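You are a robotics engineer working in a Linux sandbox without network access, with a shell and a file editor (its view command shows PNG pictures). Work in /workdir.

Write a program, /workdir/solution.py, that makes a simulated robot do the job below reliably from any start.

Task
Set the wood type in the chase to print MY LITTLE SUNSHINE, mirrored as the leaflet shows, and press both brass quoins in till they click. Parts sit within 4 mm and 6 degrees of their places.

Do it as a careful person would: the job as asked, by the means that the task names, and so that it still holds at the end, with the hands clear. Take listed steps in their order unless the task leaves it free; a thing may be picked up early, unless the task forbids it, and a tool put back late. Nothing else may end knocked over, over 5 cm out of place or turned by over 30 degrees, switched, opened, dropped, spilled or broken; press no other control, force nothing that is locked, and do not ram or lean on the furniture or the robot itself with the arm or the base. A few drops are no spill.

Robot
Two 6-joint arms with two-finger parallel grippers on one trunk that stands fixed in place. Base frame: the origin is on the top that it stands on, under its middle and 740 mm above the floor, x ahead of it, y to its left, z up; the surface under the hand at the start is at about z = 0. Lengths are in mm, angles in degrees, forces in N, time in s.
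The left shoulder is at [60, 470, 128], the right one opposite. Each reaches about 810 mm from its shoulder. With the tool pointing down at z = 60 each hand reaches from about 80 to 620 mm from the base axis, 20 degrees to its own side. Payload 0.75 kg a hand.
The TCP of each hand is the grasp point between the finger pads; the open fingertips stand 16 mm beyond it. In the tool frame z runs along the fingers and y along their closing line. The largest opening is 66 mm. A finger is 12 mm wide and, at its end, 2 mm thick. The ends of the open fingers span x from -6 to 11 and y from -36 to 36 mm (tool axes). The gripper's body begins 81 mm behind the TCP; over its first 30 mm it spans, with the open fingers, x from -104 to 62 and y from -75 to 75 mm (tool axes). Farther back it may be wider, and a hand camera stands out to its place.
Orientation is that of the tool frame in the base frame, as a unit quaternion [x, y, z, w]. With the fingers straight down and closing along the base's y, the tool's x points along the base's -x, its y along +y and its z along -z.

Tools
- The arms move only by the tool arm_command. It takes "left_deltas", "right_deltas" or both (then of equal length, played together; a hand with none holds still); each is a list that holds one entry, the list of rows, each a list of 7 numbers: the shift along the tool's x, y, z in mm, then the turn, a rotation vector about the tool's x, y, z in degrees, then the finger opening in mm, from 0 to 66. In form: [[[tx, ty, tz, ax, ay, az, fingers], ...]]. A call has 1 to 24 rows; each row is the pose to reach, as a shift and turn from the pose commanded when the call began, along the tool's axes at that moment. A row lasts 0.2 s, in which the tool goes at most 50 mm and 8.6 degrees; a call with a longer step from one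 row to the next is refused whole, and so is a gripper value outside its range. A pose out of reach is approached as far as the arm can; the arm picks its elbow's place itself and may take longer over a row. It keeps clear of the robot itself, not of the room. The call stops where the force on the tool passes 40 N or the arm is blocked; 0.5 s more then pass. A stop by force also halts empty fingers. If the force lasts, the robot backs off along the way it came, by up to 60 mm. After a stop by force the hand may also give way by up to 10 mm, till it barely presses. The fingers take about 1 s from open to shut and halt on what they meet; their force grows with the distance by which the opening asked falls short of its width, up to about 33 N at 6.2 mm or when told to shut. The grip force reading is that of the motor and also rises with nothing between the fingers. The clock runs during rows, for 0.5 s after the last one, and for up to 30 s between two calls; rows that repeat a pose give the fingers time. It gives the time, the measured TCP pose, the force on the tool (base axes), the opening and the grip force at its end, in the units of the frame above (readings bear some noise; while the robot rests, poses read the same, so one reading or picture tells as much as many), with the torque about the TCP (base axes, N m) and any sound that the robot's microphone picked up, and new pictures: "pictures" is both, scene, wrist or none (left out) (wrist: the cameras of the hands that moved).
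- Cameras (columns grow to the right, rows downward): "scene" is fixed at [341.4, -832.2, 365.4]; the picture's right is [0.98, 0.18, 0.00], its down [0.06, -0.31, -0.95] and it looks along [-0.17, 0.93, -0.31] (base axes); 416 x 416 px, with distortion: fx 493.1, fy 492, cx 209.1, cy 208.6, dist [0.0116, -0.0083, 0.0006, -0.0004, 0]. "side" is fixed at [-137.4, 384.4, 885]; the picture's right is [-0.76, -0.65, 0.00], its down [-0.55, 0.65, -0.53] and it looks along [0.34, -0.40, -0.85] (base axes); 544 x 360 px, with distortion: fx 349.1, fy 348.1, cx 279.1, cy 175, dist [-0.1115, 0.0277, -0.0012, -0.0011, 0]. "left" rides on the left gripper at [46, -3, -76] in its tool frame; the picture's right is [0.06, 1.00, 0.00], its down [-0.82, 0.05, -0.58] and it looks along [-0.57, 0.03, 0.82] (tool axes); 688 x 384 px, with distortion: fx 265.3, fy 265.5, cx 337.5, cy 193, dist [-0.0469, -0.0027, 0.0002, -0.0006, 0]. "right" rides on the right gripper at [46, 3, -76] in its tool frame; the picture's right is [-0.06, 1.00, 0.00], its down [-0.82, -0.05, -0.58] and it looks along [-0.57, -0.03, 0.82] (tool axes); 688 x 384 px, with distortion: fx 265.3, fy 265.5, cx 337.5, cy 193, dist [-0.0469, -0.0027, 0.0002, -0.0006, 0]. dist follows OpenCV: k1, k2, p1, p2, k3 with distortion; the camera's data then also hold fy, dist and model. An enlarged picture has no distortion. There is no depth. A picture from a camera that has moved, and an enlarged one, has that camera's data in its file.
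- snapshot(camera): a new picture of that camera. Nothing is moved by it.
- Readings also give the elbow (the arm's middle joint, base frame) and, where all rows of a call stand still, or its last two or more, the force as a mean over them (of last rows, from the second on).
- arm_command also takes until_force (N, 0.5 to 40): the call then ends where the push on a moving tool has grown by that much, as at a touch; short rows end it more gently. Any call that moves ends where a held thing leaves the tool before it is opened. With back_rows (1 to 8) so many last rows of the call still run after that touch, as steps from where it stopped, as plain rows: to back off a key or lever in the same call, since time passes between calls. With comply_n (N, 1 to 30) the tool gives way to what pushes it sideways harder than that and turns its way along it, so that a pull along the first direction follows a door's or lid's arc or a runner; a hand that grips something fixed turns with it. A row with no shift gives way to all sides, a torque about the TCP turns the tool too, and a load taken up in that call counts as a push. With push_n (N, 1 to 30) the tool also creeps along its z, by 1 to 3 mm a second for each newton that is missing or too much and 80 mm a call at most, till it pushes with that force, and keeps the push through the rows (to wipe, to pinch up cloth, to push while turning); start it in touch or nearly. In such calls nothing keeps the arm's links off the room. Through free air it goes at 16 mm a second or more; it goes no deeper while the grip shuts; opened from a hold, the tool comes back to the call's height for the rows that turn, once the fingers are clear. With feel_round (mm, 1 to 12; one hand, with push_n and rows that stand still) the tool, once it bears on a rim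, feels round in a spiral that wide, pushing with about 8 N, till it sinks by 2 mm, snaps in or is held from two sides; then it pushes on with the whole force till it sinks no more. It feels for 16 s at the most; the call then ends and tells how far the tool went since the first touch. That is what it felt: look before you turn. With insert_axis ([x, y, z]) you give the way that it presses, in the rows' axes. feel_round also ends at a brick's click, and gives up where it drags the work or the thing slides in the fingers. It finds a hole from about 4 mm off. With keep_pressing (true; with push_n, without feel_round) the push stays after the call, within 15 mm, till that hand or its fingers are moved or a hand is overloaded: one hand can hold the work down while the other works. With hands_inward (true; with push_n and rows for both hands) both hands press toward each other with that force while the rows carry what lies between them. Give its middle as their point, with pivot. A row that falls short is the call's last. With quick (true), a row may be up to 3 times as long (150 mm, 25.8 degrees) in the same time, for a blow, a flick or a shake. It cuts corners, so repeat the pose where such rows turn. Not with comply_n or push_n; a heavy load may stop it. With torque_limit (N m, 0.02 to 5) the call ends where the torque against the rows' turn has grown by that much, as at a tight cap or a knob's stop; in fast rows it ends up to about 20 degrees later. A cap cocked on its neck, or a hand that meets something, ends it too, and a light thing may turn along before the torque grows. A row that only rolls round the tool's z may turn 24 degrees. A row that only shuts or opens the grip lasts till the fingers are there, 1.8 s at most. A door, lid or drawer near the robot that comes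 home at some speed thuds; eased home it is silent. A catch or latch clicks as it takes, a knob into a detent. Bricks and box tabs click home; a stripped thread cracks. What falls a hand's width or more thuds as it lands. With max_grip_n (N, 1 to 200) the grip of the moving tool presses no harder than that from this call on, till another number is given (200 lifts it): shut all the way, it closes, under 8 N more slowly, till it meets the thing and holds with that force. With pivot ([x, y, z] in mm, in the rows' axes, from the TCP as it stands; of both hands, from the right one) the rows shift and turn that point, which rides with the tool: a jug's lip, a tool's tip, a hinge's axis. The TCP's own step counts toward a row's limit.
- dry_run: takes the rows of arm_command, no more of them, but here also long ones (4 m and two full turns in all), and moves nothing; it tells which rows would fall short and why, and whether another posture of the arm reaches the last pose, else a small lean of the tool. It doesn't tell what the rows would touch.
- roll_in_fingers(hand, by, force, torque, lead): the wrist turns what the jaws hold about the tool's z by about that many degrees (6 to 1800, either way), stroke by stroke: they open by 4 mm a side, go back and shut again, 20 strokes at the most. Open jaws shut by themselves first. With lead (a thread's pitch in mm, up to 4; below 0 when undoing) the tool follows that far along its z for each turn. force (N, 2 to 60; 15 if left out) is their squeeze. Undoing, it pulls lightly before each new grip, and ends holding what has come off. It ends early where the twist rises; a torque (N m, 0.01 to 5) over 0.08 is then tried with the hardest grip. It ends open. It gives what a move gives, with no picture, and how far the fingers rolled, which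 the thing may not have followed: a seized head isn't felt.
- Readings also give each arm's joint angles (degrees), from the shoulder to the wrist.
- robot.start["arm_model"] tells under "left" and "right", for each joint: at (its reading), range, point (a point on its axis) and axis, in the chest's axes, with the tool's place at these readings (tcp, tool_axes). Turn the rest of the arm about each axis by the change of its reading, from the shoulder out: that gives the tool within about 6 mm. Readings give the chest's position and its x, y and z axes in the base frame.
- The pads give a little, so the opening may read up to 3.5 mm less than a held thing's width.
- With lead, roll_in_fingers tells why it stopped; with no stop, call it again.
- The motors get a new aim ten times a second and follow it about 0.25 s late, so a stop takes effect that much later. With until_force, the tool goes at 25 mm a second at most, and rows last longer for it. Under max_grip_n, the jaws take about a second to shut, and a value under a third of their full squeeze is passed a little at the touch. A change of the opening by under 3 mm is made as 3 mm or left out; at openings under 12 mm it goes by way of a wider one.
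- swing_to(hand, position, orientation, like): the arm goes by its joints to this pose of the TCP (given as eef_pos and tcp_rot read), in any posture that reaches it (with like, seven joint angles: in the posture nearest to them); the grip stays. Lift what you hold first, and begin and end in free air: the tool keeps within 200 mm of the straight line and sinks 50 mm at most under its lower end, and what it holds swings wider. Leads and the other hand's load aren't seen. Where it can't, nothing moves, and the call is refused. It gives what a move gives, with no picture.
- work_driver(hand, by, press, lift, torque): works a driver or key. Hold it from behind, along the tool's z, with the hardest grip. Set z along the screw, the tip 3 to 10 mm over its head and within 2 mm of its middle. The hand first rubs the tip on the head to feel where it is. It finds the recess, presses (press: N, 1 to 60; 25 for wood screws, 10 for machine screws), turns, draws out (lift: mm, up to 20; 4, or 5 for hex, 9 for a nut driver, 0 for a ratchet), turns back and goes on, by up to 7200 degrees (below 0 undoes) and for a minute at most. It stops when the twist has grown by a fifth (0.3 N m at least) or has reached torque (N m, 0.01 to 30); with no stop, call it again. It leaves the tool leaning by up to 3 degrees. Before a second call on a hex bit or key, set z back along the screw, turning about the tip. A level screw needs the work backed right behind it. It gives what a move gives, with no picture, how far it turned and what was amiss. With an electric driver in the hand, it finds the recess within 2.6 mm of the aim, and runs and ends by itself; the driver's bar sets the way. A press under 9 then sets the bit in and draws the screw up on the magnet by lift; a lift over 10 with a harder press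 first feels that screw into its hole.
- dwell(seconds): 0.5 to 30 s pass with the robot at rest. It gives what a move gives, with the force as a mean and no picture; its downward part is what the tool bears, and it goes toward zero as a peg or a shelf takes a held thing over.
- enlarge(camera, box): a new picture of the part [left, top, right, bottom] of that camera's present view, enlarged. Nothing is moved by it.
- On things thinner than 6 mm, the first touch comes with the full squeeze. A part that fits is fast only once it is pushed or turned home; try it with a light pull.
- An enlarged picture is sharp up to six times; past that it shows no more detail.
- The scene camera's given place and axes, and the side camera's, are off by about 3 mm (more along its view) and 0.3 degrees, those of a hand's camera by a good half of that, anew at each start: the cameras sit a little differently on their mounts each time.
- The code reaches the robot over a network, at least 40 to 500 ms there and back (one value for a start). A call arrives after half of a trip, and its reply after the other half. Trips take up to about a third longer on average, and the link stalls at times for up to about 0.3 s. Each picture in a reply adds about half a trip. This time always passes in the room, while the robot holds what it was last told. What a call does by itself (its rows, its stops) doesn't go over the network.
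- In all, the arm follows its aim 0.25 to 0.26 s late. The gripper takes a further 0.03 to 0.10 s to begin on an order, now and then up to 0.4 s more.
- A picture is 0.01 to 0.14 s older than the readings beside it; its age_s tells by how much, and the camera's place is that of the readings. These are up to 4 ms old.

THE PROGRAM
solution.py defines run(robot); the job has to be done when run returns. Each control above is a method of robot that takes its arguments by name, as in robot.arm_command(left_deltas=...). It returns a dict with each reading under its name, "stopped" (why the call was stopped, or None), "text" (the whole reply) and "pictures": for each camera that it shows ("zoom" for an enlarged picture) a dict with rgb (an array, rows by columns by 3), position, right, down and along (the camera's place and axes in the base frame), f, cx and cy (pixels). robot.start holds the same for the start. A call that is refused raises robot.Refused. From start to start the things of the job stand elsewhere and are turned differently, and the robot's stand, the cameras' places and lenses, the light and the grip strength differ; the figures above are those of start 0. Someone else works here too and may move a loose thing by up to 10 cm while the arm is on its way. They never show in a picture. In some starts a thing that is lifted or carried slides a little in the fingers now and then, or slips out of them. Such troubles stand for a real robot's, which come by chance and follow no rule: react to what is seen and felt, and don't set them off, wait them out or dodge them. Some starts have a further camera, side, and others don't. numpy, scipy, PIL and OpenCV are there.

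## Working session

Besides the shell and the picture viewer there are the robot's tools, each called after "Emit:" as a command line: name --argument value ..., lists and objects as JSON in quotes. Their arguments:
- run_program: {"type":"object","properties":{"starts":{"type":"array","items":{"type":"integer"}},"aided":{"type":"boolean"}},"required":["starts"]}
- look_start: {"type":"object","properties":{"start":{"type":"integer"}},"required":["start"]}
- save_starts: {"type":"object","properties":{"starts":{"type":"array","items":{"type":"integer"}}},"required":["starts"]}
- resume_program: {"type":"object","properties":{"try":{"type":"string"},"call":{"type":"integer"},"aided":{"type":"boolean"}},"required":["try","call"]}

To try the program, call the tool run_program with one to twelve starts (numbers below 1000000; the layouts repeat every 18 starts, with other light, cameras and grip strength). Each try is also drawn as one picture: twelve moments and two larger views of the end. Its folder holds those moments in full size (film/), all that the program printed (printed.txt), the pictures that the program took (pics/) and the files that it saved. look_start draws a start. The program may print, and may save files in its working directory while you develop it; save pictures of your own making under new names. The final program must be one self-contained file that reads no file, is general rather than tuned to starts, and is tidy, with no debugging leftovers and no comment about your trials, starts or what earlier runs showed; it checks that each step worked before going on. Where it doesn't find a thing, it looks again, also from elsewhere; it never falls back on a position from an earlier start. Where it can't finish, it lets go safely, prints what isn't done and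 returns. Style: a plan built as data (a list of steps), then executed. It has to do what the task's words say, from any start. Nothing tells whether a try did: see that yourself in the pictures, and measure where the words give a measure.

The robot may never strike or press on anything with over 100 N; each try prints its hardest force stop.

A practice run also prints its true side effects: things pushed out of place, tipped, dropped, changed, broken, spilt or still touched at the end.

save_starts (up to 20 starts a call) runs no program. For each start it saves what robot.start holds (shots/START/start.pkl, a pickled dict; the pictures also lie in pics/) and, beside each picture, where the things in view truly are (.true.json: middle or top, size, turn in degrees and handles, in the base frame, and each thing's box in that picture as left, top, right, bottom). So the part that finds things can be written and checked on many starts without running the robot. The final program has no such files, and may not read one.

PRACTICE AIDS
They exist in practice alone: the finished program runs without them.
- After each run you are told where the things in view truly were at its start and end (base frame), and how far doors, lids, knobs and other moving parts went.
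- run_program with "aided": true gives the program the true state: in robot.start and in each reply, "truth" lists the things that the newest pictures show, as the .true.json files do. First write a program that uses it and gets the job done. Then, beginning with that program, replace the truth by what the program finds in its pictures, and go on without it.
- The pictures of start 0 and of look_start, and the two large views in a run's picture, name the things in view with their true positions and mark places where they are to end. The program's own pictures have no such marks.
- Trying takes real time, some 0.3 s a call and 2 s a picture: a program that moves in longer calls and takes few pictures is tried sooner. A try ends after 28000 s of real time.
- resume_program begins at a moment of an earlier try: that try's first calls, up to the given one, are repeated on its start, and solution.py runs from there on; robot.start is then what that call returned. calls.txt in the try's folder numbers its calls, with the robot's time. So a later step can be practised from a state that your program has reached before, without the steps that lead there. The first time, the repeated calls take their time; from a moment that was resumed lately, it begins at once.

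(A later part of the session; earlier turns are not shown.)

```bash
cd /workdir; cat src/0_head* src/a_geometry* src/b_view* src/c_chase*
```

```text
"""Sets MY LITTLE SUNSHINE in wood type and locks both rows with the brass quoins."""

import contextlib
import copy
import itertools
from collections import Counter, namedtuple
from functools import cached_property

import cv2
import numpy as np
from numpy.lib.stride_tricks import sliding_window_view
from scipy.spatial.transform import Rotation

# The chase's frame: origin in the middle of the furniture's top, x away from the robot,
# y along the rows toward their quoins.
CHASE_TOP = 18.0
CHASE_HALF, CHASE_INNER_HALF = (53.75, 110.0), (43.85, 100.0)
FRAME_HEIGHT, FRAME_LIP = 9.0, 0.7
CHANNELS = [(24.0, 57.2), (-24.0, 64.2)]        # the middle and the far end of each
CHANNEL_HALF, CHANNEL_DEPTH = 11.45, 8.0

# Each kind of part: its width, the height of its body, how far the dark marks on its face stand
# out, and their outlines in 0.1 mm, mirrored as they are on the block.
PART_LENGTH = 22.0
SHAPES = {
    "M": (19, 21.5, 1.5, "-79,79 -79,-79 -39,-79 -39,10 -17,-79 17,-79 39,10 39,-79 79,-79 79,79 22,79 0,-14 -22,79"),
    "Y": (18, 21.5, 1.5, "-74,79 -22,-15 -22,-79 22,-79 22,-15 74,79 26,79 0,34 -26,79"),
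    "L": (14, 21.5, 1.5, "56,79 11,79 11,-37 -56,-37 -56,-79 56,-79"),
    "I": (12, 21.5, 1.5, "-22,79 -22,-79 22,-79 22,79"),
    "T": (16, 21.5, 1.5, "-66,79 -66,38 -22,38 -22,-79 22,-79 22,38 66,38 66,79"),
    "E": (15, 21.5, 1.5, "-59,79 -59,41 15,41 15,19 -46,19 -46,-19 15,-19 15,-41 -59,-41 -59,-79 59,-79 59,79"),
    "S": (15, 21.5, 1.5, "-20,79 -41,69 -55,54 -59,27 -21,25 -15,39 0,43 15,38 13,28 -36,13 -53,-1 -60,-18 "
                         "-57,-46 -45,-66 -20,-79 20,-79 41,-69 55,-54 59,-27 21,-25 15,-39 0,-43 -15,-38 "
                         "-13,-28 36,-13 53,1 60,18 57,46 45,66 20,79"),
    "U": (16, 21.5, 1.5, "-66,79 -66,-28 -57,-55 -41,-70 -17,-79 17,-79 41,-70 57,-55 66,-28 66,79 23,79 "
                         "23,-25 10,-40 -10,-40 -23,-25 -23,79"),
    "N": (17, 21.5, 1.5, "-68,79 -68,-79 -29,-79 26,-11 26,-79 68,-79 68,79 29,79 -26,11 -26,79"),
    "H": (17, 21.5, 1.5, "67,79 23,79 23,21 -23,21 -23,79 -67,79 -67,-79 -23,-79 -23,-21 23,-21 23,-79 67,-79"),
    "heart": (21, 21.5, 1.5, "-54,77 -74,65 -88,38 -80,8 -58,-19 -27,-46 0,-79 27,-46 58,-19 80,8 88,38 74,65 "
                             "54,77 28,77 13,68 0,54 -13,68 -28,77"),
    "O": (17, 21.5, 1.5, "-17,79 -45,66 -61,48 -71,18 -71,-18 -61,-48 -45,-66 -17,-79 17,-79 45,-66 61,-48 71,-18 "
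                         "71,18 61,48 45,66 17,79; -9,39 9,39 25,22 25,-22 9,-39 -9,-39 -25,-22 -25,22"),
    "R": (16, 21.5, 1.5, "-28,79 -49,70 -63,46 -63,21 -57,5 -40,-15 -65,-79 -20,-79 2,-25 21,-25 21,-79 64,-79 "
                         "64,79; -19,31 -8,41 19,41 19,15 -11,15"),
    "A": (18, 21.5, 1.5, "-25,79 -74,-79 -30,-79 -23,-58 23,-58 30,-79 74,-79 25,79; 0,22 12,-20 -12,-20"),
    "blank": (14, 20.0, 0.0, ""),
    "quoin": (16, 20.0, 0.0, "-44,90 -44,-90 -36,-90 -36,90; -4,90 -4,-90 4,-90 4,90; 36,90 36,-90 44,-90 44,90"),
}


# ======================================================================================
# Geometry: lengths in mm, angles in degrees, poses as 4 x 4 matrices
# ======================================================================================

X, Y, Z = np.eye(3)
SIDES = [X, -X, Y, -Y, Z, -Z]


def unit(v):
    return v / (np.linalg.norm(v, axis=-1, keepdims=True) + 1e-12)


def rot(vector):
    """The rotation matrix of a rotation vector."""
    return cv2.Rodrigues(np.radians(np.asarray(vector, float)))[0]


def rotvec(R):
    return Rotation.from_matrix(R).as_rotvec(degrees=True)


def pose(p=(0, 0, 0), R=None):
    T = np.eye(4)
    T[:3, 3] = p
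    if R is not None:
        T[:3, :3] = R
    return T


def screw(x):
    """The pose of six numbers: a shift and a rotation vector."""
    return pose(x[:3], rot(x[3:6]))


def unscrew(T):
    return np.r_[T[:3, 3], rotvec(T[:3, :3])]


def inv(T):
    return pose(-T[:3, :3].T @ T[:3, 3], T[:3, :3].T)


def apart(A, B):
    """The distance and the angle between two poses."""
    return np.linalg.norm(unscrew(inv(A) @ B).reshape(2, 3), axis=1)


def carry(T, points):
    """Points of the frame T, told in its parent frame."""
    return np.asarray(points, float) @ T[:3, :3].T + T[:3, 3]


def shifted(T, offset):
    return pose(offset) @ T


def angle(a, b):
    return np.degrees(np.arccos(np.clip(unit(a) @ unit(b), -1, 1)))


def turn_onto(a, b):
    """The smallest rotation that takes the direction a to b."""
    return rot(unit(np.cross(a, b)) * angle(a, b))


def hand_down(yaw, pitch=0):
    """Tool axes with the fingers down. The camera looks toward yaw, and steeper by pitch."""
    return rot(Z * yaw) @ rot(Y * (180 + pitch))


def grid(xs, ys, z):
    return np.stack(np.meshgrid(xs, ys, [float(z)], indexing="ij"), -1)[:, :, 0]


def slope(function, x, step=0.01):
    """The value of a function and its Jacobian."""
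    value = function(x)
    return value, np.stack([(function(x + step * e) - value) / step for e in np.eye(len(x))], 1)


def box_distance(T, half, points):
    """The signed distance of points from a box."""
    d = np.abs(carry(inv(T), points)) - half
    return np.linalg.norm(np.maximum(d, 0), axis=-1) + np.minimum(d.max(-1), 0)


def box_hides(T, half, eye, points):
    """Which of the points lie behind a box, seen from the eye."""
    start = carry(inv(T), eye)
    way = carry(inv(T), points) - start + 1e-9
    a, b = (-half - start) / way, (half - start) / way
    enter, leave = np.minimum(a, b).max(-1), np.maximum(a, b).min(-1)
    return (enter < leave) & (enter < 1) & (leave > 0)


class Chain:
    """The kinematics of one arm, in the terms of its joint readings."""

    JOINTS = [0, 1, 3, 4, 5, 6]

    def __init__(self, start, side):
        model = start["arm_model"][side]
        chest = pose(start["chest position"], np.array(start["chest axes"]).T)
        self.at = np.array(model["at"])[self.JOINTS]
        self.range = np.array(model["range"])[self.JOINTS]
        self.axes = unit(np.array(model["axis"])[self.JOINTS] @ chest[:3, :3].T)
        self.points = carry(chest, np.array(model["point"])[self.JOINTS])
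        tool = Rotation.from_matrix(chest[:3, :3] @ np.array(model["tool_axes"]).T).as_matrix()
        self.tool = pose(carry(chest, model["tcp"]), tool)
        self.shoulder = self.points[1]
        self.wrist = carry(inv(self.tool), self.points[4])
        self.span = np.linalg.norm(np.diff(self.points[[1, 2, 4]], axis=0), axis=1).sum()

    def frames(self, q):
        """The tool's pose, and each joint's axis and a point on it."""
        R, p, axes, points = np.eye(3), np.zeros(3), [], []
        for axis, point, turn in zip(self.axes, self.points, q - self.at):
            axes.append(R @ axis)
            points.append(R @ point + p)
            R = R @ rot(axis * turn)
            p = points[-1] - R @ point
        return pose(p, R) @ self.tool, np.array(axes), np.array(points)

    def forward(self, q):
        return self.frames(q)[0]

    def jacobian(self, q):
        T, axes, points = self.frames(q)
        return T, np.vstack([np.radians(np.cross(axes, T[:3, 3] - points).T), axes.T])

    def refine(self, T, q):
        """The joints near q that give the pose T, or None."""
        for _ in range(25):
            now, J = self.jacobian(q)
            error = np.r_[T[:3, 3] - now[:3, 3], rotvec(T[:3, :3] @ now[:3, :3].T)]
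            if np.abs(error).max() < 0.002:
                return q
            step = np.linalg.solve(J.T @ J + 1e-4 * np.eye(6), J.T @ error)
            q = q + step * min(1, 25 / np.abs(step).max())
        return None

    def solve(self, T):
        """The joints that give the pose T with the elbow up and the wrist bent down, or None."""
        way = carry(T, self.wrist) - self.shoulder
        if np.linalg.norm(way) > self.span - 2:
            return None
        was = self.points[4] - self.shoulder
        swing = np.degrees(np.arctan2(way[1], way[0]) - np.arctan2(was[1], was[0]))
        q = np.array([self.at[0] + self.axes[0, 2] * swing, 0, 90, 0, 80, 0])
        now, axes, _ = self.frames(q)
        across = (turn_onto(T[:3, 2], now[:3, 2]) @ T[:3, 0]) @ now[:3, :3]
        q[5] = np.degrees(np.arctan2(across[1], across[0])) * np.sign(axes[5] @ now[:3, 2])
        q = self.refine(T, q)
        return None if q is None else (q + 180) % 360 - 180


# ======================================================================================
# Pictures
# ======================================================================================

# The outline of a finger as the hand camera sees it: tool x, distance behind the pad, tool z.
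FINGER_OUTLINE = [(-16, 0, -56), (-2, 0, 16), (8.3, 0, 16), (8.3, 2, 16), (24, 2, -45)]
KNUCKLE_SLOPE = -0.65


class View:
    """A picture with its camera's pose. For a hand camera also its mount and the opening."""

    def __init__(self, picture):
        self.rgb = picture["rgb"]
        axes = np.array([picture["right"], picture["down"], picture["along"]]).T
        self.reported = pose(picture["position"], Rotation.from_matrix(axes).as_matrix())
        self.T = self.reported
        self.f = np.array([picture["f"], picture.get("fy", picture["f"])], float)
        self.centre = np.array([picture["cx"], picture["cy"]], float)
        self.dist = np.array(picture.get("dist", np.zeros(5)), float)
        self.size = np.array(self.rgb.shape[1::-1])
        self.mount = self.opening = self.joints = None
        self.blockers = []

    @property
    def eye(self):
        return self.T[:3, 3]

    @property
    def tool(self):
        return self.T @ inv(self.mount)

    @cached_property
    def smooth(self):
        return cv2.GaussianBlur(self.rgb.astype(np.float32), (0, 0), 0.8)

    @cached_property
    def tones(self):
        """Brightness, redness and yellowness on a log scale; a shadow changes only the first."""
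        r, g, b = cv2.split(np.log(self.smooth + 6))
        return cv2.merge([(r + g + b) / 3, r - g, g - b])

    def project(self, points):
        local = (np.asarray(points, float) - self.eye) @ self.T[:3, :3]
        xy = local[..., :2] / np.maximum(local[..., 2:], 1e-3)
        if self.dist.any():
            k1, k2, p1, p2, k3 = self.dist
            x, y = xy[..., 0], xy[..., 1]
            rr = np.minimum(x * x + y * y, 3.5)
            gain = 1 + rr * (k1 + rr * (k2 + rr * k3))
            xy = np.stack([x * gain + 2 * p1 * x * y + p2 * (rr + 2 * x * x),
                           y * gain + 2 * p2 * x * y + p1 * (rr + 2 * y * y)], -1)
        return xy * self.f + self.centre

    def on_level(self, pixel, z):
        """The point at the height z that a pixel shows."""
        matrix = np.array([[self.f[0], 0, self.centre[0]], [0, self.f[1], self.centre[1]], [0, 0, 1]])
        xy = cv2.undistortPoints(np.array(pixel, float).reshape(1, 1, 2), matrix, self.dist).ravel()
        ray = self.T[:3, :3] @ np.r_[xy, 1]
        return self.eye + ray * (z - self.eye[2]) / ray[2]

    def scale(self, points):
        """Pixels per mm at the points."""
        return self.f[0] / np.maximum((np.asarray(points) - self.eye) @ self.T[:3, 2], 1)

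    def shows(self, points, margin=0.015):
        """Which points are in the picture and hidden neither by the fingers nor by a blocker."""
        pixels = self.project(points)
        seen = (pixels > 3).all(-1) & (pixels < self.size - 4).all(-1)
        seen &= (np.asarray(points) - self.eye) @ self.T[:3, 2] > 20
        if self.mount is not None:
            seen &= ~behind_fingers(self.mount[:3, 3], self.opening, carry(inv(self.tool), points), margin)
        for T, half in self.blockers:
            seen &= ~box_hides(T, half, self.eye, points)
        return seen


def behind_fingers(eye, opening, points, margin):
    """Which points (tool frame) the fingers hide from the hand camera at eye."""
    ray = points - eye
    depth = np.maximum(ray[..., 2], 1e-3)
    a, b = ray[..., 0] / depth, ray[..., 1] / depth
    hidden = np.zeros(a.shape, bool)
    for side in (-1, 1):
        corners = [np.array([x - eye[0], opening / 2 + y - side * eye[1]]) / (z - eye[2])
                   for x, y, z in FINGER_OUTLINE]
        within = []
        for p, q in zip(corners, corners[1:]):
            along = unit(q - p)
            within.append(along[0] * (side * b - p[1]) - along[1] * (a - p[0]) > -margin)
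        hidden |= within[0] & ((within[1] & within[2] & within[3]) | (a < KNUCKLE_SLOPE + margin))
    return hidden


def sample(image, pixels):
    """The image's values at an array of pixel places."""
    flat = pixels.reshape(len(pixels), -1, 2).astype(np.float32)
    values = cv2.remap(image, flat[..., 0], flat[..., 1], cv2.INTER_LINEAR, borderMode=cv2.BORDER_REPLICATE)
    return values.reshape(pixels.shape[:-1] + image.shape[2:])


def find_edges(view, points, tangents, outward, reach, strength):
    """Looks for an edge up to reach mm beside each point of a model's outline.

    strength turns the change of the tones per pixel, going outward, into a score.
    Gives the pixels found, the directions searched and the scores."""
    pixels = view.project(points)
    along = unit(view.project(points + 0.5 * tangents) - pixels)
    across = np.stack([-along[:, 1], along[:, 0]], -1)
    across *= np.where(((view.project(points + 0.5 * outward) - pixels) * across).sum(1) < 0, -1, 1)[:, None]
    scale = view.scale(points)
    strip = np.linspace(-0.8, 0.8, 5)[:, None] * (scale[:, None] * along)[:, None, None]

    def profiles(image, middles, offsets):
        places = (middles[:, None] + offsets[..., None] * across[:, None])[:, :, None] + strip
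        return np.gradient(sample(image, places).mean(2), axis=1)

    steps = np.linspace(-1, 1, 41)
    span = np.maximum(reach * scale, 2.5)[:, None]
    scores = strength(profiles(view.tones, pixels, span * steps) / (span[..., None] / 20))
    best = (scores * (1 - 0.3 * steps ** 2)).argmax(1)
    found = pixels + across * span * steps[best, None]
    score = scores[np.arange(len(best)), best] * (best > 0) * (best < 40)
    if reach < 2:
        near = np.linspace(-3, 3, 25)[None]
        change = (profiles(view.smooth, found, near) ** 2).sum(-1) + 1e-9
        weight = np.maximum(change / change.max(1, keepdims=True) - 0.4, 0)
        found = found + across * ((weight * near).sum(1) / weight.sum(1))[:, None]
    return found, across, score


def adjust(misfit, x, spread, weights, tolerance):
    """Robust least squares for x, held toward zero by its spread. Gives x and its information."""
    prior = np.diag(1 / np.square(spread))
    for _ in range(3):
        r, J = slope(misfit, x)
        for _ in range(2):
            w = weights / (1 + (r / tolerance / 1.5) ** 2) / tolerance ** 2
            information = J.T @ (J * w[:, None])
            step = -np.linalg.solve(information + prior, J.T @ (w * r) + prior @ x)
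            x, r = x + step, r + J @ step
    return x, information


# ======================================================================================
# The chase: finding it in a picture, and using it as the gauge for both arms
# ======================================================================================

Sighting = namedtuple("Sighting", "T information share count")


def chase_outline(eye, fine):
    """Points on the chase's edges, with tangents, outward directions and the change of tone there."""
    rows = []

    def add(axis, at, low, high, outward, redder, wall=0.0, z=0.0):
        facing = (eye[axis] - at) * outward
        tone = (0, redder, 0)
        if wall and facing > 0:
            if not fine:
                z -= wall
            elif facing / eye[2] * wall < 1:
                return
            else:
                tone = (-0.4, 0, 0)
        for t in np.arange(low + 2, high - 1.9, 3):
            point = (at, t, z) if axis == 0 else (t, at, z)
            rows.append((point, (Y, X)[axis], (X, Y)[axis] * outward, tone))

    (wide, long), (inner_wide, inner_long) = CHASE_HALF, CHASE_INNER_HALF
    for s, (middle, end) in zip((1, -1), CHANNELS):
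        add(0, s * wide, -long, long, s, 1, FRAME_HEIGHT, FRAME_LIP)
        add(1, s * long, -wide, wide, s, 1, FRAME_HEIGHT, FRAME_LIP)
        add(0, s * inner_wide, -inner_long, inner_long, s, -1)
        add(0, middle - CHANNEL_HALF, -inner_long, end, 1, -1, CHANNEL_DEPTH)
        add(0, middle + CHANNEL_HALF, -inner_long, end, -1, -1, CHANNEL_DEPTH)
        add(1, end, middle - CHANNEL_HALF, middle + CHANNEL_HALF, -1, -1, CHANNEL_DEPTH)
        add(1, -inner_long, s * 40 - 4, s * 40 + 4, 1, 1)
    add(1, inner_long, -inner_wide, inner_wide, 1, -1)
    add(1, -inner_long, -12, 12, 1, 1)
    return [np.array(column, float) for column in zip(*rows)]


def spot_chase(view):
    """Roughly where the blue-green frame with its brown furniture lies in a picture."""
    xs, ys = np.arange(40, 480, 2.0), np.arange(-300, 300, 2.0)
    points = grid(xs, ys, CHASE_TOP)
    seen = view.shows(points)
    if seen.sum() < 500:
        return None
    red = sample(view.tones, view.project(points))[..., 1]
    red = (np.clip(red - np.median(red[seen]), -0.3, 0.3) * seen).astype(np.float32)
    patch = grid(np.arange(-110, 111, 2), np.arange(-140, 141, 2), 0)
    best, T = -np.inf, None
    for yaw in range(-30, 31, 2):
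        x, y, _ = np.moveaxis(patch @ rot(Z * yaw), -1, 0)
        model = np.zeros(x.shape, np.float32)
        model[(abs(x) < CHASE_HALF[0]) & (abs(y) < CHASE_HALF[1])] = -1
        model[(abs(x) < CHASE_INNER_HALF[0]) & (abs(y) < CHASE_INNER_HALF[1])] = 0.7
        for middle, end in CHANNELS:
            model[(abs(x - middle) < CHANNEL_HALF) & (y > -CHASE_INNER_HALF[1]) & (y < end)] = -0.3
        match = cv2.filter2D(red, -1, model, borderType=cv2.BORDER_CONSTANT)
        if match.max() > best:
            i, j = np.unravel_index(match.argmax(), match.shape)
            best, T = match.max(), pose(points[i, j], rot(Z * yaw))
    return T


def fit_chase(view, guess, reaches=(8, 6, 4, 2.5, 1.5, 1.2), spread=(30, 30, 15, 4, 4, 6)):
    """Fits the chase's edges in a picture, beginning at the guess."""
    x, T = np.zeros(6), guess
    for reach in reaches:
        points, tangents, outward, tone = chase_outline(carry(inv(T), view.eye), reach < 2)
        seen = view.shows(carry(T, points))
        if seen.sum() < 30:
            return None
        points, tone, R = points[seen], tone[seen], T[:3, :3]
        found, across, score = find_edges(view, carry(T, points), tangents[seen] @ R.T, outward[seen] @ R.T,
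                                          reach, lambda change: (change * tone[:, None]).sum(-1))
        scale = view.scale(carry(T, points))
        weights = np.clip(score / 0.03, 0, 1) ** 2

        def misfit(x):
            return ((view.project(carry(guess @ screw(x), points)) - found) * across).sum(1)

        x, information = adjust(misfit, x, spread, weights, np.maximum(0.15 * reach * scale, 0.4))
        T = guess @ screw(x)
    good = (np.abs(misfit(x)) < np.maximum(1, 0.45 * scale)) & (weights > 0.3)
    return Sighting(T, information, good.mean(), good.sum())


def sight_chase(view):
    """The chase wherever it is in a picture; None unless it shows well."""
    guess = spot_chase(view)
    seen = guess is not None and fit_chase(view, guess)
    return seen if seen and seen.share > 0.6 and seen.count > 140 else None


def on_table(chase):
    """A pose of the chase, made level and put at its proper height."""
    return pose((*chase[:2, 3], CHASE_TOP), turn_onto(chase[:3, 2], Z) @ chase[:3, :3])


class Gauge:
    """Learns the errors of the joint readings and camera mounts from pictures of the chase."""

    # Per arm: six joint offsets, the camera's mount, the arm's foot. Then the chase: x, y, yaw.
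    ARM_SPREAD = [1.5, 1, 1, 3, 2, 3] + [1.5] * 3 + [0.25] * 3 + [0.5] * 3 + [0.05] * 3
    SPREAD = np.array(ARM_SPREAD * 2 + [30, 30, 5])

    def __init__(self, arms, chase):
        self.arms, self.guess = arms, chase
        self.x = np.zeros(len(self.SPREAD))
        self.records = []

    @property
    def chase(self):
        return self._chase(self.x)

    def _chase(self, x):
        return self.guess @ pose((x[-3], x[-2], 0), rot(Z * x[-1]))

    def _errors(self, x, arm):
        return x[:-3].reshape(2, -1)[self.arms.index(arm)]

    def add(self, arm, view, sighting):
        root = np.linalg.cholesky(sighting.information / sighting.count + 1e-9 * np.eye(6)).T
        self.records.append((arm, view.joints, inv(view.T) @ sighting.T, root))

    def _misfit(self, x, record):
        arm, joints, seen, root = record
        camera = arm.camera_pose(joints, self._errors(x, arm))
        return root @ unscrew(inv(camera @ seen) @ self._chase(x))

    def solve(self):
        """Updates both arms. Gives each picture's misfit, about in pixels."""
        for _ in range(4):
            A = np.diag(1 / self.SPREAD ** 2)
            b, sizes = A @ self.x, []
            for record in self.records:
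                r, J = slope(lambda x: self._misfit(x, record), self.x)
                sizes.append(np.linalg.norm(r))
                w = 8 / (1 + (sizes[-1] / max(1.5, np.median(sizes))) ** 2)
                A, b = A + w * J.T @ J, b + w * J.T @ r
            self.x = self.x - np.linalg.solve(A, b)
        for arm in self.arms:
            arm.errors = self._errors(self.x, arm)
        return np.array([np.linalg.norm(self._misfit(self.x, record)) for record in self.records])
```

```bash
cd /workdir; cat src/d_parts* src/e_arm*
```

```text
# ======================================================================================
# Parts: boxes with dark marks on one face. A part's frame has its origin in the middle of
# the body, x along its width, y toward the top of the letter and z out of the face.
# ======================================================================================

TONE_WEIGHTS = np.array([1, 2.5, 1.5], np.float32)
EDGE_ALONG = np.repeat(np.eye(3), 4, 0)
EDGE_FACES = np.array([[s * np.roll(e, 1), t * np.roll(e, 2)]
                       for e in np.eye(3) for s in (-1, 1) for t in (-1, 1)])
CUBE_TURNS = Rotation.create_group("O").as_matrix().round()
CORNERS = np.array(list(itertools.product((-1, 1), repeat=3)))

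# How marks show on a material: the mix of colours and of tones in which they are darker than the bare
# face, over how many mm reflections change its brightness, and how far its edges are rounded off.
Finish = namedtuple("Finish", "colours tones sheen bevel")
WOOD = Finish(np.float32([1, 0, -0.7]), np.float32([0.5, 1.5, 1.5]), None, 0.14)
BRASS = Finish(np.float32([0, 1, 0]), np.float32([1, 0, 0]), 1.2, 0.28)
LEAST_MATCH = 0.8


class Kind:
    """The shape of one kind of part."""

    def __init__(self, name, width, height, relief, marks):
        self.name, self.relief = name, relief
        self.finish = BRASS if name == "quoin" else WOOD
        self.half = np.array([width, PART_LENGTH, height]) / 2
        self.marks = [np.array([corner.split(",") for corner in ring.split()], float) / 10
                      for ring in marks.split(";") if ring]

    def template(self, eye=Z):
        """The face at two pixels per mm, bright where it looks bare from the eye (in the part's frame)."""
        wide, long = np.int32(2 * self.half[:2] - (2 if self.relief else 5))
        image = np.full(((2 * long + 1) * 4, (2 * wide + 1) * 4), 255, np.uint8)
        middle = (np.array(image.shape[::-1]) - 1) / 2
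        for height in np.linspace(0, self.relief, 4):
            shift = -height * eye[:2] / eye[2]
            cv2.fillPoly(image, [np.int32(np.round((ring + shift) * 8 + middle)) for ring in self.marks], 0)
        image = cv2.resize(image, None, fx=0.25, fy=0.25, interpolation=cv2.INTER_AREA).astype(np.float32)
        return cv2.GaussianBlur(image, (0, 0), 0.7)

    @cached_property
    def symmetric(self):
        """Whether half a turn leaves it looking the same."""
        return abs(self.template() - self.template()[::-1, ::-1]).mean() < 10

    @cached_property
    def mark_outline(self):
        """Points on the foot of the marks' edges, with tangents and outward directions."""
        rows = []
        for ring in self.marks:
            for a, b in zip(ring, np.roll(ring, -1, 0)):
                length = np.linalg.norm(b - a)
                along, count = np.r_[(b - a) / length, 0], int(length / 2.2)
                for t in (np.arange(count) + 0.5) / max(count, 1):
                    point = np.r_[a + t * (b - a), self.half[2]]
                    rows.append((point, along, np.cross(along, Z)))
        return [np.array(column) for column in zip(*rows)]


KINDS = {name: Kind(name, *shape) for name, shape in SHAPES.items()}

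# What a picture shows of a part. Kind is None where no marks were read. Share tells how much of the
# box's outline was found, match how well the marks agree.
Part = namedtuple("Part", "kind T half share match")


def facing(half, eye):
    """How squarely the two faces beside each edge of a box look at the eye (in the box's frame)."""
    reach = np.einsum("efj,...j->...ef", EDGE_FACES, eye) - np.einsum("efj,...j->...ef", abs(EDGE_FACES), half)
    return reach / np.linalg.norm(eye, axis=-1)[..., None, None]


def edge_maps(view, middle, size, directions=24):
    """For each direction, how surely an edge runs that way: maps around a point, two pixels per mm."""
    step = view.scale(middle) / 2
    offsets = np.arange(-size, size + 1) * step
    pixels = view.project(middle) + np.stack(np.meshgrid(offsets, offsets), -1)
    tones = sample(cv2.GaussianBlur(view.tones, (0, 0), 0.55 * step), pixels) * TONE_WEIGHTS
    gx, gy = cv2.Sobel(tones, -1, 1, 0, scale=1 / 8), cv2.Sobel(tones, -1, 0, 1, scale=1 / 8)
    rays = np.dstack([(pixels - view.centre) / view.f, np.ones(pixels.shape[:2])])
    inside = view.shows(carry(view.T, rays * (carry(inv(view.T), middle)[2] + 12)), 0)
    u, v = np.meshgrid(np.arange(-6, 7), np.arange(-6, 7))

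    def stroke(c, s, length, beside=0.0):
        kernel = np.exp(-0.5 * ((u * c + v * s) / length) ** 2 - 2 * (v * c - u * s - beside) ** 2)
        return (kernel / kernel.sum()).astype(np.float32)

    maps = []
    for turn in np.arange(directions, dtype=np.float32) * np.pi / directions:
        c, s = np.cos(turn), np.sin(turn)
        across = np.linalg.norm(cv2.filter2D(gy * c - gx * s, -1, stroke(c, s, 3)), axis=2)
        along = cv2.filter2D(np.linalg.norm(gx * c + gy * s, axis=2), -1, stroke(c, s, 3))
        flanks = cv2.filter2D(across, -1, (stroke(c, s, 0.6, -2.2) + stroke(c, s, 0.6, 2.2)) / 2)
        ridge = np.maximum(across - flanks, 0) ** 2
        sure = ridge / (ridge + (0.003 + 0.7 * along) ** 2) * inside
        maps.append(cv2.GaussianBlur(np.maximum(sure, 0.8 * cv2.dilate(sure, None)), (0, 0), 0.5))
    return (np.array(maps) * 255).astype(np.uint8), step


def search_boxes(view, middle, reach, boxes, keep=4):
    """Slides boxes (axes, half sizes, height of the middle) over a picture. Gives the best distinct ones."""
    axes, halves, heights = (np.array(column, float) for column in zip(*boxes))
    slack, size = int(2 * reach), int(2 * reach) + 52
    maps, step = edge_maps(view, middle, size)
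    windows = sliding_window_view(maps, (2 * slack + 1,) * 2, axis=(1, 2))
    pixel, ray = view.project(middle), middle - view.eye
    places = view.eye + ray * ((heights - view.eye[2]) / ray[2])[:, None]
    faces = facing(halves, np.einsum("nij,ni->nj", axes, view.eye - places))
    centres, along = EDGE_FACES.sum(1) * (halves[:, None] - WOOD.bevel), EDGE_ALONG * halves[:, None]
    ends = np.einsum("nij,nekj->neki", axes, np.stack([centres - along, centres + along], 2))
    ends = (view.project(places[:, None, None] + ends) - pixel) / step + size - slack
    run = ends[:, :, 1] - ends[:, :, 0]
    plain = np.where(faces.min(-1) > 0, np.minimum(faces.min(-1) / 0.1, 1), faces.max(-1) > 0)
    weights = (np.linalg.norm(run, axis=-1) * plain).astype(np.float32)
    weights /= 765 * (weights.sum(1, keepdims=True) + 50)
    way = np.round(np.arctan2(run[..., 1], run[..., 0]) / np.pi * len(maps)).astype(int) % len(maps)
    spots = np.round(ends[:, :, :1] + run[:, :, None] * [[0.2], [0.5], [0.8]]).astype(int).clip(0, 104)
    best, where = np.zeros(len(axes)), np.zeros(len(axes), int)
    for first in range(0, len(axes), 60):
        some = slice(first, first + 60)
        sure = windows[way[some, :, None], spots[some, ..., 1], spots[some, ..., 0]].sum(2, dtype=np.uint16)
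        scores = (weights[some, None] @ sure.reshape(len(sure), 12, -1).astype(np.float32))[:, 0]
        best[some], where[some] = scores.max(1), scores.argmax(1)
    found = []
    for i in np.argsort(-best)[:150]:
        shift = (np.array(divmod(where[i], 2 * slack + 1))[::-1] - slack) * step
        T = pose(view.on_level(pixel + shift, heights[i]), axes[i])
        corners = view.project(carry(T, CORNERS * halves[i])) / (2 * step)
        if all(np.linalg.norm(corners[:, None] - other, axis=-1).min(1).max() > 2.5 for *_, other in found):
            found.append((best[i], T, halves[i], corners))
            if len(found) == keep:
                break
    return [box[:3] for box in found]


def resting_boxes(levels, widths, tilts=(0,)):
    """Boxes of these widths in every way that they can stand, lie or lean on these levels."""
    boxes = []
    for tilt in tilts:
        for lean in range(0, 360, 30) if tilt else [0]:
            for yaw in range(0, 180, 6 if tilt else 4):
                R = rot(rot(Z * lean) @ X * tilt) @ rot(Z * yaw)
                for width in widths:
                    for half in ([width / 2, 11, 10.6], [10.5, 11, width / 2]):
                        boxes += [(R, half, level + abs(R[2]) @ half) for level in levels]
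    return boxes


def box_outline(half, eye):
    """Points on the edges of a box that stand out as seen from the eye, in half sizes."""
    rows = []
    for along, faces, seen in zip(EDGE_ALONG, EDGE_FACES, facing(half, eye)):
        if seen.max() > 0 and not 0 < seen.min() < 0.1:
            for t in np.linspace(-1, 1, 9) * (1 - 1.5 / (along @ half)):
                rows.append((faces.sum(0) + along * t, along, faces.sum(0)))
    return [np.array(column) for column in zip(*rows)]


def fit_part(view, guess, half, spread, kind=None, reaches=(1.5, 1, 0.8)):
    """Fits the edges of a box, and of its marks if the kind is known. Else its size is fitted too."""
    x, finish = np.zeros(9), kind.finish if kind else WOOD
    spread = np.r_[spread, [1e-3 if kind else 1.0] * 3]
    for reach in reaches:
        T = guess @ screw(x)
        eye, R = carry(inv(T), view.eye), T[:3, :3]
        points, tangents, outward = box_outline(half + x[6:], eye)
        bevel, marks = finish.bevel * outward, np.zeros(len(points), bool)
        if kind and kind.marks and unit(eye - Z * half[2])[2] > 0.3:
            more = kind.mark_outline
            on_top = (more[2] @ eye < 0)[:, None] * Z * kind.relief
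            points, tangents, outward, bevel, marks = (np.concatenate(pair) for pair in zip(
                (points, tangents, outward, bevel, marks),
                ((more[0] + on_top) / half, more[1], more[2], 0 * more[2], np.ones(len(more[0]), bool))))
        seen = view.shows(carry(T, points * half), 0.004)
        if seen.sum() < 20:
            return None
        points, bevel, marks = points[seen], bevel[seen], marks[seen]

        def placed(x):
            return carry(guess @ screw(x), points * (half + x[6:]) - bevel)

        def strength(change):
            return np.where(marks[:, None], change @ finish.tones, np.linalg.norm(change * TONE_WEIGHTS, axis=-1))

        found, across, score = find_edges(view, placed(x), tangents[seen] @ R.T, outward[seen] @ R.T, reach, strength)
        scale = view.scale(T[:3, 3])

        def misfit(x):
            return ((view.project(placed(x)) - found) * across).sum(1)

        x, _ = adjust(misfit, x, spread, np.clip(score / 0.015, 0, 1) ** 2, max(0.2 * reach * scale, 0.4))
    good = (np.abs(misfit(x)) < max(0.8, 0.25 * scale)) & (score > 0.008)
    T = guess @ screw(x)
    match = match_face(view, T, kind, 1)[0] if kind else 0.0
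    return Part(kind, T, half + x[6:], good[~marks].sum() / max((~marks).sum(), 25), match)


def best_fit(view, guesses, part, spread):
    """The best of the fits of such a part that begin at these poses, or None."""
    fits = [fit_part(view, T, part.half, spread, part.kind) for T in guesses]
    return max(filter(None, fits), key=lambda fit: fit.share + 2 * fit.match, default=None)


def match_face(view, T, kind, slack):
    """How well the picture shows a kind's marks at the pose T, shifted by up to slack half mm; and the shift."""
    face = carry(T, Z * kind.half[2])
    eye = unit(view.eye - face) @ T[:3, :3]
    if not kind.marks or eye[2] < 0.3:
        return 0.0, np.zeros(3)
    template = kind.template(eye)
    xs, ys = (np.arange(-(n // 2) - slack, n // 2 + slack + 1) / 2 for n in template.shape[::-1])
    points = face + grid(xs, ys, 0).transpose(1, 0, 2) @ T[:3, :3].T
    bare = cv2.GaussianBlur(sample(view.smooth, view.project(points)) @ kind.finish.colours, (0, 0), 0.6)
    if kind.finish.sheen:
        bare, template = (image / (cv2.GaussianBlur(image, (0, 0), 2 * kind.finish.sheen) + 1) for image in (bare, template))
    if bare.std() < (0.02 if kind.finish.sheen else 0.07) * bare.mean():
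        return 0.0, np.zeros(3)
    match = cv2.matchTemplate(bare, template, cv2.TM_CCOEFF_NORMED)
    row, column = np.unravel_index(match.argmax(), match.shape)
    return float(match.max()), np.array([column - slack, row - slack, 0]) / 2


def name_box(view, box):
    """The part that a fitted box is, if the picture shows its marks."""
    guesses = []
    for turn in CUBE_TURNS:
        for kind in KINDS.values():
            if np.abs(abs(turn.T) @ box.half - kind.half).max() < 1.8:
                T = box.T @ pose(R=turn)
                T = T @ pose(Z * (abs(turn[:, 2]) @ box.half - kind.half[2]))
                match, shift = match_face(view, T, kind, 3)
                guesses.append((match, T @ pose(shift), kind))
    guesses.sort(key=lambda guess: -guess[0])
    parts = [fit_part(view, T, kind.half, (3, 3, 3, 4, 4, 4), kind) for match, T, kind in guesses[:2] if match > 0.5]
    parts = [part for part in parts if part and part.match > LEAST_MATCH]
    return max(parts, key=lambda part: part.match, default=None)


def upward(T):
    """The axis of a frame that is nearest to straight up, in that frame."""
    axis = abs(T[2, :3]).argmax()
    return np.eye(3)[axis] * np.sign(T[2, axis])


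def leans(T):
    return angle(T[:3, :3] @ upward(T), Z) > 6


def merit(part):
    """How well a named part explains a picture. One that leans has to do so a little better."""
    return part.share + 2 * part.match - 0.1 * leans(part.T)


def search_leans(view, part, levels):
    """A named part fitted anew, leaning in all ways about the middle of its face."""
    face, R, guesses = carry(part.T, Z * part.half[2]), part.T[:3, :3], []
    for x, y in itertools.product(range(-30, 31, 5), repeat=2):
        axes = R @ rot(np.array([x, y, 0.0]))
        guesses += [(axes, part.half, level + abs(axes[2]) @ part.half) for level in levels]
    found = search_boxes(view, face - R @ Z * part.half[2], 8, guesses, 5)
    fits = [fit_part(view, T, part.half, (1, 1, 1, 3, 3, 3), part.kind) for _, T, _ in found]
    return max(filter(None, [part] + fits), key=merit)


def read_part(view, middle, reach, levels):
    """The part near a point, named if its marks show; None if no box is there."""
    best, least, doubtful = None, 0.7, []
    for widths, tilts in (((12, 14, 16, 18, 20), (0,)), ((13, 16, 19), (13, 26, 39))):
        found = search_boxes(view, middle, reach, resting_boxes(levels, widths, tilts))
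        for score, T, half in found:
            box = score > max(0.45, found[0][0] - 0.08) and fit_part(view, T, half, (2, 2, 2, 3, 3, 4))
            if box:
                named = name_box(view, box)
                if named and named.share > 0.75 and merit(named) > 2.65 and not leans(named.T):
                    return named
                if named and named.share > 0.55 and named.share + 2 * named.match > 2.4:
                    doubtful.append(named)
                if box.share > least:
                    best, least = box, box.share
        if found[0][0] < 0.42 or (least > 0.85 and not doubtful):
            break
        least += 0.1
    doubtful = {part.kind: part for part in sorted(doubtful, key=merit)}
    return max((search_leans(view, part, levels) for part in doubtful.values()), key=merit, default=best)


def same_box(known, box):
    """A known box at the pose of a new one, if that has its size and lies about as it did."""
    turn = max(CUBE_TURNS, key=lambda turn: np.trace(known.T[:3, :3].T @ box.T[:3, :3] @ turn))
    T, half = box.T @ pose(R=turn), abs(turn.T) @ box.half
    if (apart(known.T, T) > (9, 20)).any() or abs(half - known.half).max() > 1.3:
        return None
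    return box._replace(T=T, half=(half + known.half) / 2)


def same_part(view, known, reach):
    """A named part found anew near its pose, unless its face shows without its marks."""
    boxes = [(rot(Z * yaw) @ known.T[:3, :3], known.half, known.T[2, 3]) for yaw in range(-18, 19, 3)]
    guesses = [T for score, T, _ in search_boxes(view, known.T[:3, 3], reach, boxes, 3) if score > 0.42]
    part = best_fit(view, guesses, known, (2, 2, 2, 2, 2, 2))
    return None if part is None or (known.kind.marks and is_bare(view, part, part.T[:3, 2])) else part


def same_shape(box, kind):
    """The box as a part of that kind with its face as high as can be, if the sizes agree."""
    errors = [abs(abs(turn.T) @ box.half - kind.half).max() - 0.25 * (box.T[2, :3] @ turn[:, 2]) for turn in CUBE_TURNS]
    if min(errors) < 1:
        return box._replace(kind=kind, T=box.T @ pose(R=CUBE_TURNS[np.argmin(errors)]), half=kind.half)
    return None


def is_bare(view, box, side):
    """Whether the picture shows the face of a box that looks toward side well, and without marks."""
    turn = max(CUBE_TURNS, key=lambda turn: side @ box.T[:3, :3] @ turn[:, 2])
    T, half = box.T @ pose(R=turn), abs(turn.T) @ box.half
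    points = carry(T, grid(*(np.linspace(-1, 1, 21) * (h - 2.5) for h in half[:2]), half[2]))
    seen = view.shows(points)
    if unit(view.eye - points[10, 10]) @ T[:3, 2] < 0.33 or seen.mean() < 0.7:
        return False
    for finish in (WOOD, BRASS):
        bare = sample(view.smooth, view.project(points)) @ finish.colours
        dark = cv2.morphologyEx(bare, cv2.MORPH_BLACKHAT, np.ones((13, 13)))
        if np.percentile(dark[seen], 90) > 0.2 * np.median((bare + dark)[seen]):
            return False
    return True


# ======================================================================================
# Arms: soft joints are commanded ahead of their goal, by their sag and their friction
# ======================================================================================

WIDE_OPEN = 66.0
JOINT_STEP = 8.2                        # in longer rows the joints fall behind
FINGERTIP = np.array([3.0, 0, 16])      # the middle between the fingers' ends, in the tool frame


class Stopped(Exception):
    """A move ended early."""


class Arm:
    """One arm. Its poses are true ones: the errors that the gauge has found are taken out."""

    # Degrees of sag per 100 mm of lever of the elbow, the wrist and the tool; degrees of friction.
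    SAG = np.array([[0, 0, 0], [0.11, 0.14, 0.1], [0, 0.06, 0.06], [0, 0, 0.28], [0, 0, 0.08], [0, 0, 0]])
    FRICTION, FRICTION_BY_LEVER = np.array([0.15, 0.3, 0.38, 0.1, 0.24, 0.2]), np.array([0, 0.2, 0.06, 0, 0, 0])
    LOWEST, HIGHEST = np.array([-170, -98, 20, -80, 12, -168]), np.array([170, 66, 165, 80, 121, 168])

    def __init__(self, robot, side):
        self.robot, self.side = robot, side
        self.sign = 1 if side == "left" else -1
        self.chain = Chain(robot.start, side)
        self.errors, self.clicks = np.zeros(18), 0
        self.read(robot.start)
        self.lens = View(robot.start["pictures"][side])
        self.mount = inv(self.chain.forward(self.q)) @ self.lens.reported
        self.aim, self.sense, self.grip = self.q, np.zeros(6), WIDE_OPEN
        self.held = None            # the part in the fingers, with its pose in the tool frame

    def read(self, reply):
        """Takes the joints from a reply, made finer with the help of the tool's pose."""
        q = np.array(reply[f"{self.side}_joint angles"])[Chain.JOINTS]
        T, J = self.chain.jacobian(q)
        turn = Rotation.from_quat(reply[f"{self.side}_tcp_rot"]).as_matrix() @ T[:3, :3].T
        error = np.r_[reply[f"{self.side}_eef_pos"] - T[:3, 3], rotvec(turn)]
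        weighted = J.T / np.repeat([0.08, 0.15], 3) ** 2
        self.q = q + np.linalg.solve(weighted @ J + np.eye(6) / 0.04 ** 2, weighted @ error)
        self.opening = reply[f"{self.side}_grip_width"]
        self.clicks += any(sound in (reply.get("heard") or "") for sound in ("click", "snap"))

    def tool_pose(self, q):
        return screw(self.errors[12:]) @ self.chain.forward(q + self.errors[:6])

    @property
    def T(self):
        return self.tool_pose(self.q)

    def camera_pose(self, q, errors):
        return screw(errors[12:]) @ self.chain.forward(q + errors[:6]) @ self.mount @ screw(errors[6:12])

    def joints(self, T, near=None):
        """The joint readings that go with a pose, or None if it is out of reach."""
        T = inv(screw(self.errors[12:])) @ T
        q = self.chain.solve(T) if near is None else self.chain.refine(T, near + self.errors[:6])
        return None if q is None else q - self.errors[:6]

    def reach(self, T):
        """The same, but only well within the joints' ranges and with some leeway."""
        q = self.joints(T)
        within = q is not None and (q > self.LOWEST).all() and (q < self.HIGHEST).all()
        return q if within and self.leeway(q) > 5 else None

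    def leeway(self, q):
        """The room that the hand has to the arm's own column, or the elbow to a wall right beside it."""
        T, _, points = self.chain.frames(q)
        return min(np.linalg.norm((carry(T, -Z * 85) - points[0])[:2]) - 170, 540 - abs(points[2, 1]))

    def lead(self, q, sense):
        """How far the command has to be ahead for the joints to move in that sense; 0 holds them."""
        T, axes, points = self.chain.frames(q)
        arms = np.array([points[2], points[4], T[:3, 3]]) - points[:, None]
        levers = (np.cross(arms, Z) * axes[:, None]).sum(-1) / 100
        return (self.SAG * levers).sum(1) + sense * (self.FRICTION + self.FRICTION_BY_LEVER * abs(levers[:, 2]))

    def command(self, rows, **options):
        """Plays rows of shifts and turns."""
        deltas = {f"{self.side}_deltas": [[[*map(float, row), self.grip] for row in rows]]}
        reply = self.robot.arm_command(**deltas, **options)
        self.read(reply)
        if reply["stopped"] or "out of reach" in reply["text"]:
            raise Stopped(reply["stopped"] or "the arm fell short")

    def send(self, aims, grip=None, **options):
        """Plays joint commands as rows, with more rows between those that lie far apart."""
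        self.grip = self.grip if grip is None else float(np.clip(grip, 0, WIDE_OPEN))
        aims = list(aims)
        while aims:
            origin, rows = inv(self.chain.forward(self.aim)), [np.zeros(6)]
            while aims:
                row = unscrew(origin @ self.chain.forward(aims[0]))
                count = int(max(np.linalg.norm((row - rows[-1]).reshape(2, 3), axis=1) / (49, 8.5))) + 1
                if len(rows) > 1 and (len(rows) + count > 25 or np.linalg.norm(row[3:]) > 160):
                    break
                rows += list(np.linspace(rows[-1], row, count + 1)[1:])
                self.aim = aims.pop(0)
            self.command(rows[1:], **options)

    def follow(self, path, grip=None, rest=2):
        """Moves the joints through a list of places, a row each, then rests for some rows."""
        aims = []
        for last, q in itertools.pairwise([self.q, *path]):
            self.sense = np.clip(self.sense + (q - last) / 0.06, -1, 1)
            count = int(abs(q - last).max() / JOINT_STEP) + 1
            aims += list(np.linspace(last, q, count + 1)[1:] + self.lead(q, self.sense))
        self.send(aims + aims[-1:] * rest, grip)

    def line(self, poses, step, start=None):
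        """Joint places along straight lines through the poses, step mm apart."""
        path, q, last = [], self.q, self.T if start is None else start
        for T in poses:
            shift, turn = T[:3, 3] - last[:3, 3], rotvec(T[:3, :3] @ last[:3, :3].T)
            count = int(max(np.linalg.norm(shift) / step, np.linalg.norm(turn) / min(step, 7))) + 1
            for t in np.arange(1, count + 1) / count:
                q = self.joints(pose(last[:3, 3] + t * shift, rot(t * turn) @ last[:3, :3]), q)
                if q is None:
                    raise Stopped("out of reach")
                path.append(q)
            last = T
        return path

    def glide(self, *poses, step=20, grip=None, rest=2):
        self.follow(self.line(poses, step), grip, rest)

    def settle(self, T, tolerance, tries=5):
        """Corrects the joints till the fingertips lie within the tolerance (mm, base axes) of a pose."""
        goal = self.line([T], 50)[-1]
        for _ in range(tries):
            off = carry(self.T, FINGERTIP) - carry(T, FINGERTIP)
            if (abs(off) < tolerance).all() and np.linalg.norm(rotvec(self.T[:3, :3] @ T[:3, :3].T)) < 0.8:
                return True
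            need = goal - self.q
            sense = np.sign(need) * (abs(need) > 0.06)
            lead = self.lead(goal, sense)
            felt = np.clip(self.aim - self.q, lead - 0.6, lead + 0.6)
            lead, self.sense = np.where(sense * self.sense > 0.5, felt, lead), sense
            self.send([goal + lead] * 3)
        return False

    def relax(self, grip=None):
        """Stays where it is and stops pushing. Then the fingers go to grip."""
        self.sense = np.zeros(6)
        self.send([self.q + self.lead(self.q, 0)])
        if grip is not None:
            self.send([self.aim], grip)

    def swing(self, q):
        """Goes by the joints through free air. This also makes the commanded pose known."""
        self.aim, self.sense = q + self.lead(q, 0), np.zeros(6)
        T = self.chain.forward(self.aim)
        self.read(self.robot.swing_to(hand=self.side, position=T[:3, 3].tolist(),
                                      orientation=Rotation.from_matrix(T[:3, :3]).as_quat().tolist(),
                                      like=np.insert(self.aim, 2, 0).tolist()))

    def press(self, force, point):
        """Pushes along the fingers with a force, and steers their ends back to a point: a push drives them outward."""
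        inward = unit((self.chain.shoulder - point) * (1, 1, 0))
        shift = (np.clip(point - carry(self.T, FINGERTIP), -2, 2) * (1, 1, 0) + inward) @ self.T[:3, :3]
        self.command([np.r_[shift, 0, 0, 0] * min(1, number / 6) for number in range(1, 15)], push_n=force)

    def recover(self):
        """After a stop or a push the commanded pose is unknown: rises clear, and sets it anew."""
        self.aim, self.sense = self.q + self.lead(self.q, 0), np.zeros(6)
        for _ in range(4):
            if carry(self.T, FINGERTIP)[2] < 75:
                with contextlib.suppress(Stopped):
                    self.glide(shifted(self.T, Z * 45), step=10)
                self.aim = self.q + self.lead(self.q, 0)
        self.swing(self.q)

    def _view(self, picture):
        view = View(picture)
        q = self.chain.refine(view.reported @ inv(self.mount), self.q)
        view.joints = self.q if q is None else q
        view.mount, view.T = self.mount @ screw(self.errors[6:12]), self.camera_pose(view.joints, self.errors)
        view.opening = self.opening + (4 if self.held else 0)
        return view

    def snapshot(self):
        return self._view(self.robot.snapshot(camera=self.side)["pictures"][self.side])

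    def expect(self, T):
        """The view that the camera would have with the tool at T. It holds no picture of its own."""
        view = copy.copy(self.lens)
        view.mount, view.opening = self.mount @ screw(self.errors[6:12]), WIDE_OPEN
        view.T = T @ view.mount
        return view

    def zoom(self, point, span=70):
        """An enlarged picture of span mm around a point."""
        view = self.expect(self.T)
        half = min(max(32, view.scale(point) * span / 2), view.size[1] / 2 - 1)
        middle = np.clip(view.project(point), half, view.size - half - 1)
        box = [int(edge) for edge in np.r_[middle - half, middle + half]]
        return self._view(self.robot.enlarge(camera=self.side, box=box)["pictures"]["zoom"])


def hand_points(opening):
    """Points on the hand's surface (tool frame), each with the room that it needs."""
    points = []
    for z in (16, 12, 8, 3, -3, -10, -20, -35, -50):
        wide, thick = min(5.2 + 0.39 * (16 - z), 25), 2.5 + 0.3 * (16 - z)
        points += [(3 + x * wide, side * (opening / 2 + y), z, 0.5 + 0.06 * (16 - z))
                   for x in (-1, 0, 1) for y in (0, thick) for side in (-1, 1)]
    points += [(x, y, -70, 6) for x in (-25, 0, 22) for y in range(-75, 76, 15)]
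    points += [(x, y, -68, 6) for x in (40, 60) for y in (-12, 0, 12)]
    points += [(x, y, z, 6) for x, z in ((-50, -105), (-68, -100), (-86, -93), (-104, -85), (-116, -108), (-100, -135))
               for y in range(-26, 27, 13)]
    points += [(x, y, z, 12) for x in (-45, 45) for y, z in ((-75, -100), (75, -100), (-45, -160), (45, -160),
                                                           (-45, -235), (45, -235))]
    points = np.array(points, float)
    return points[:, :3], points[:, 3]
```

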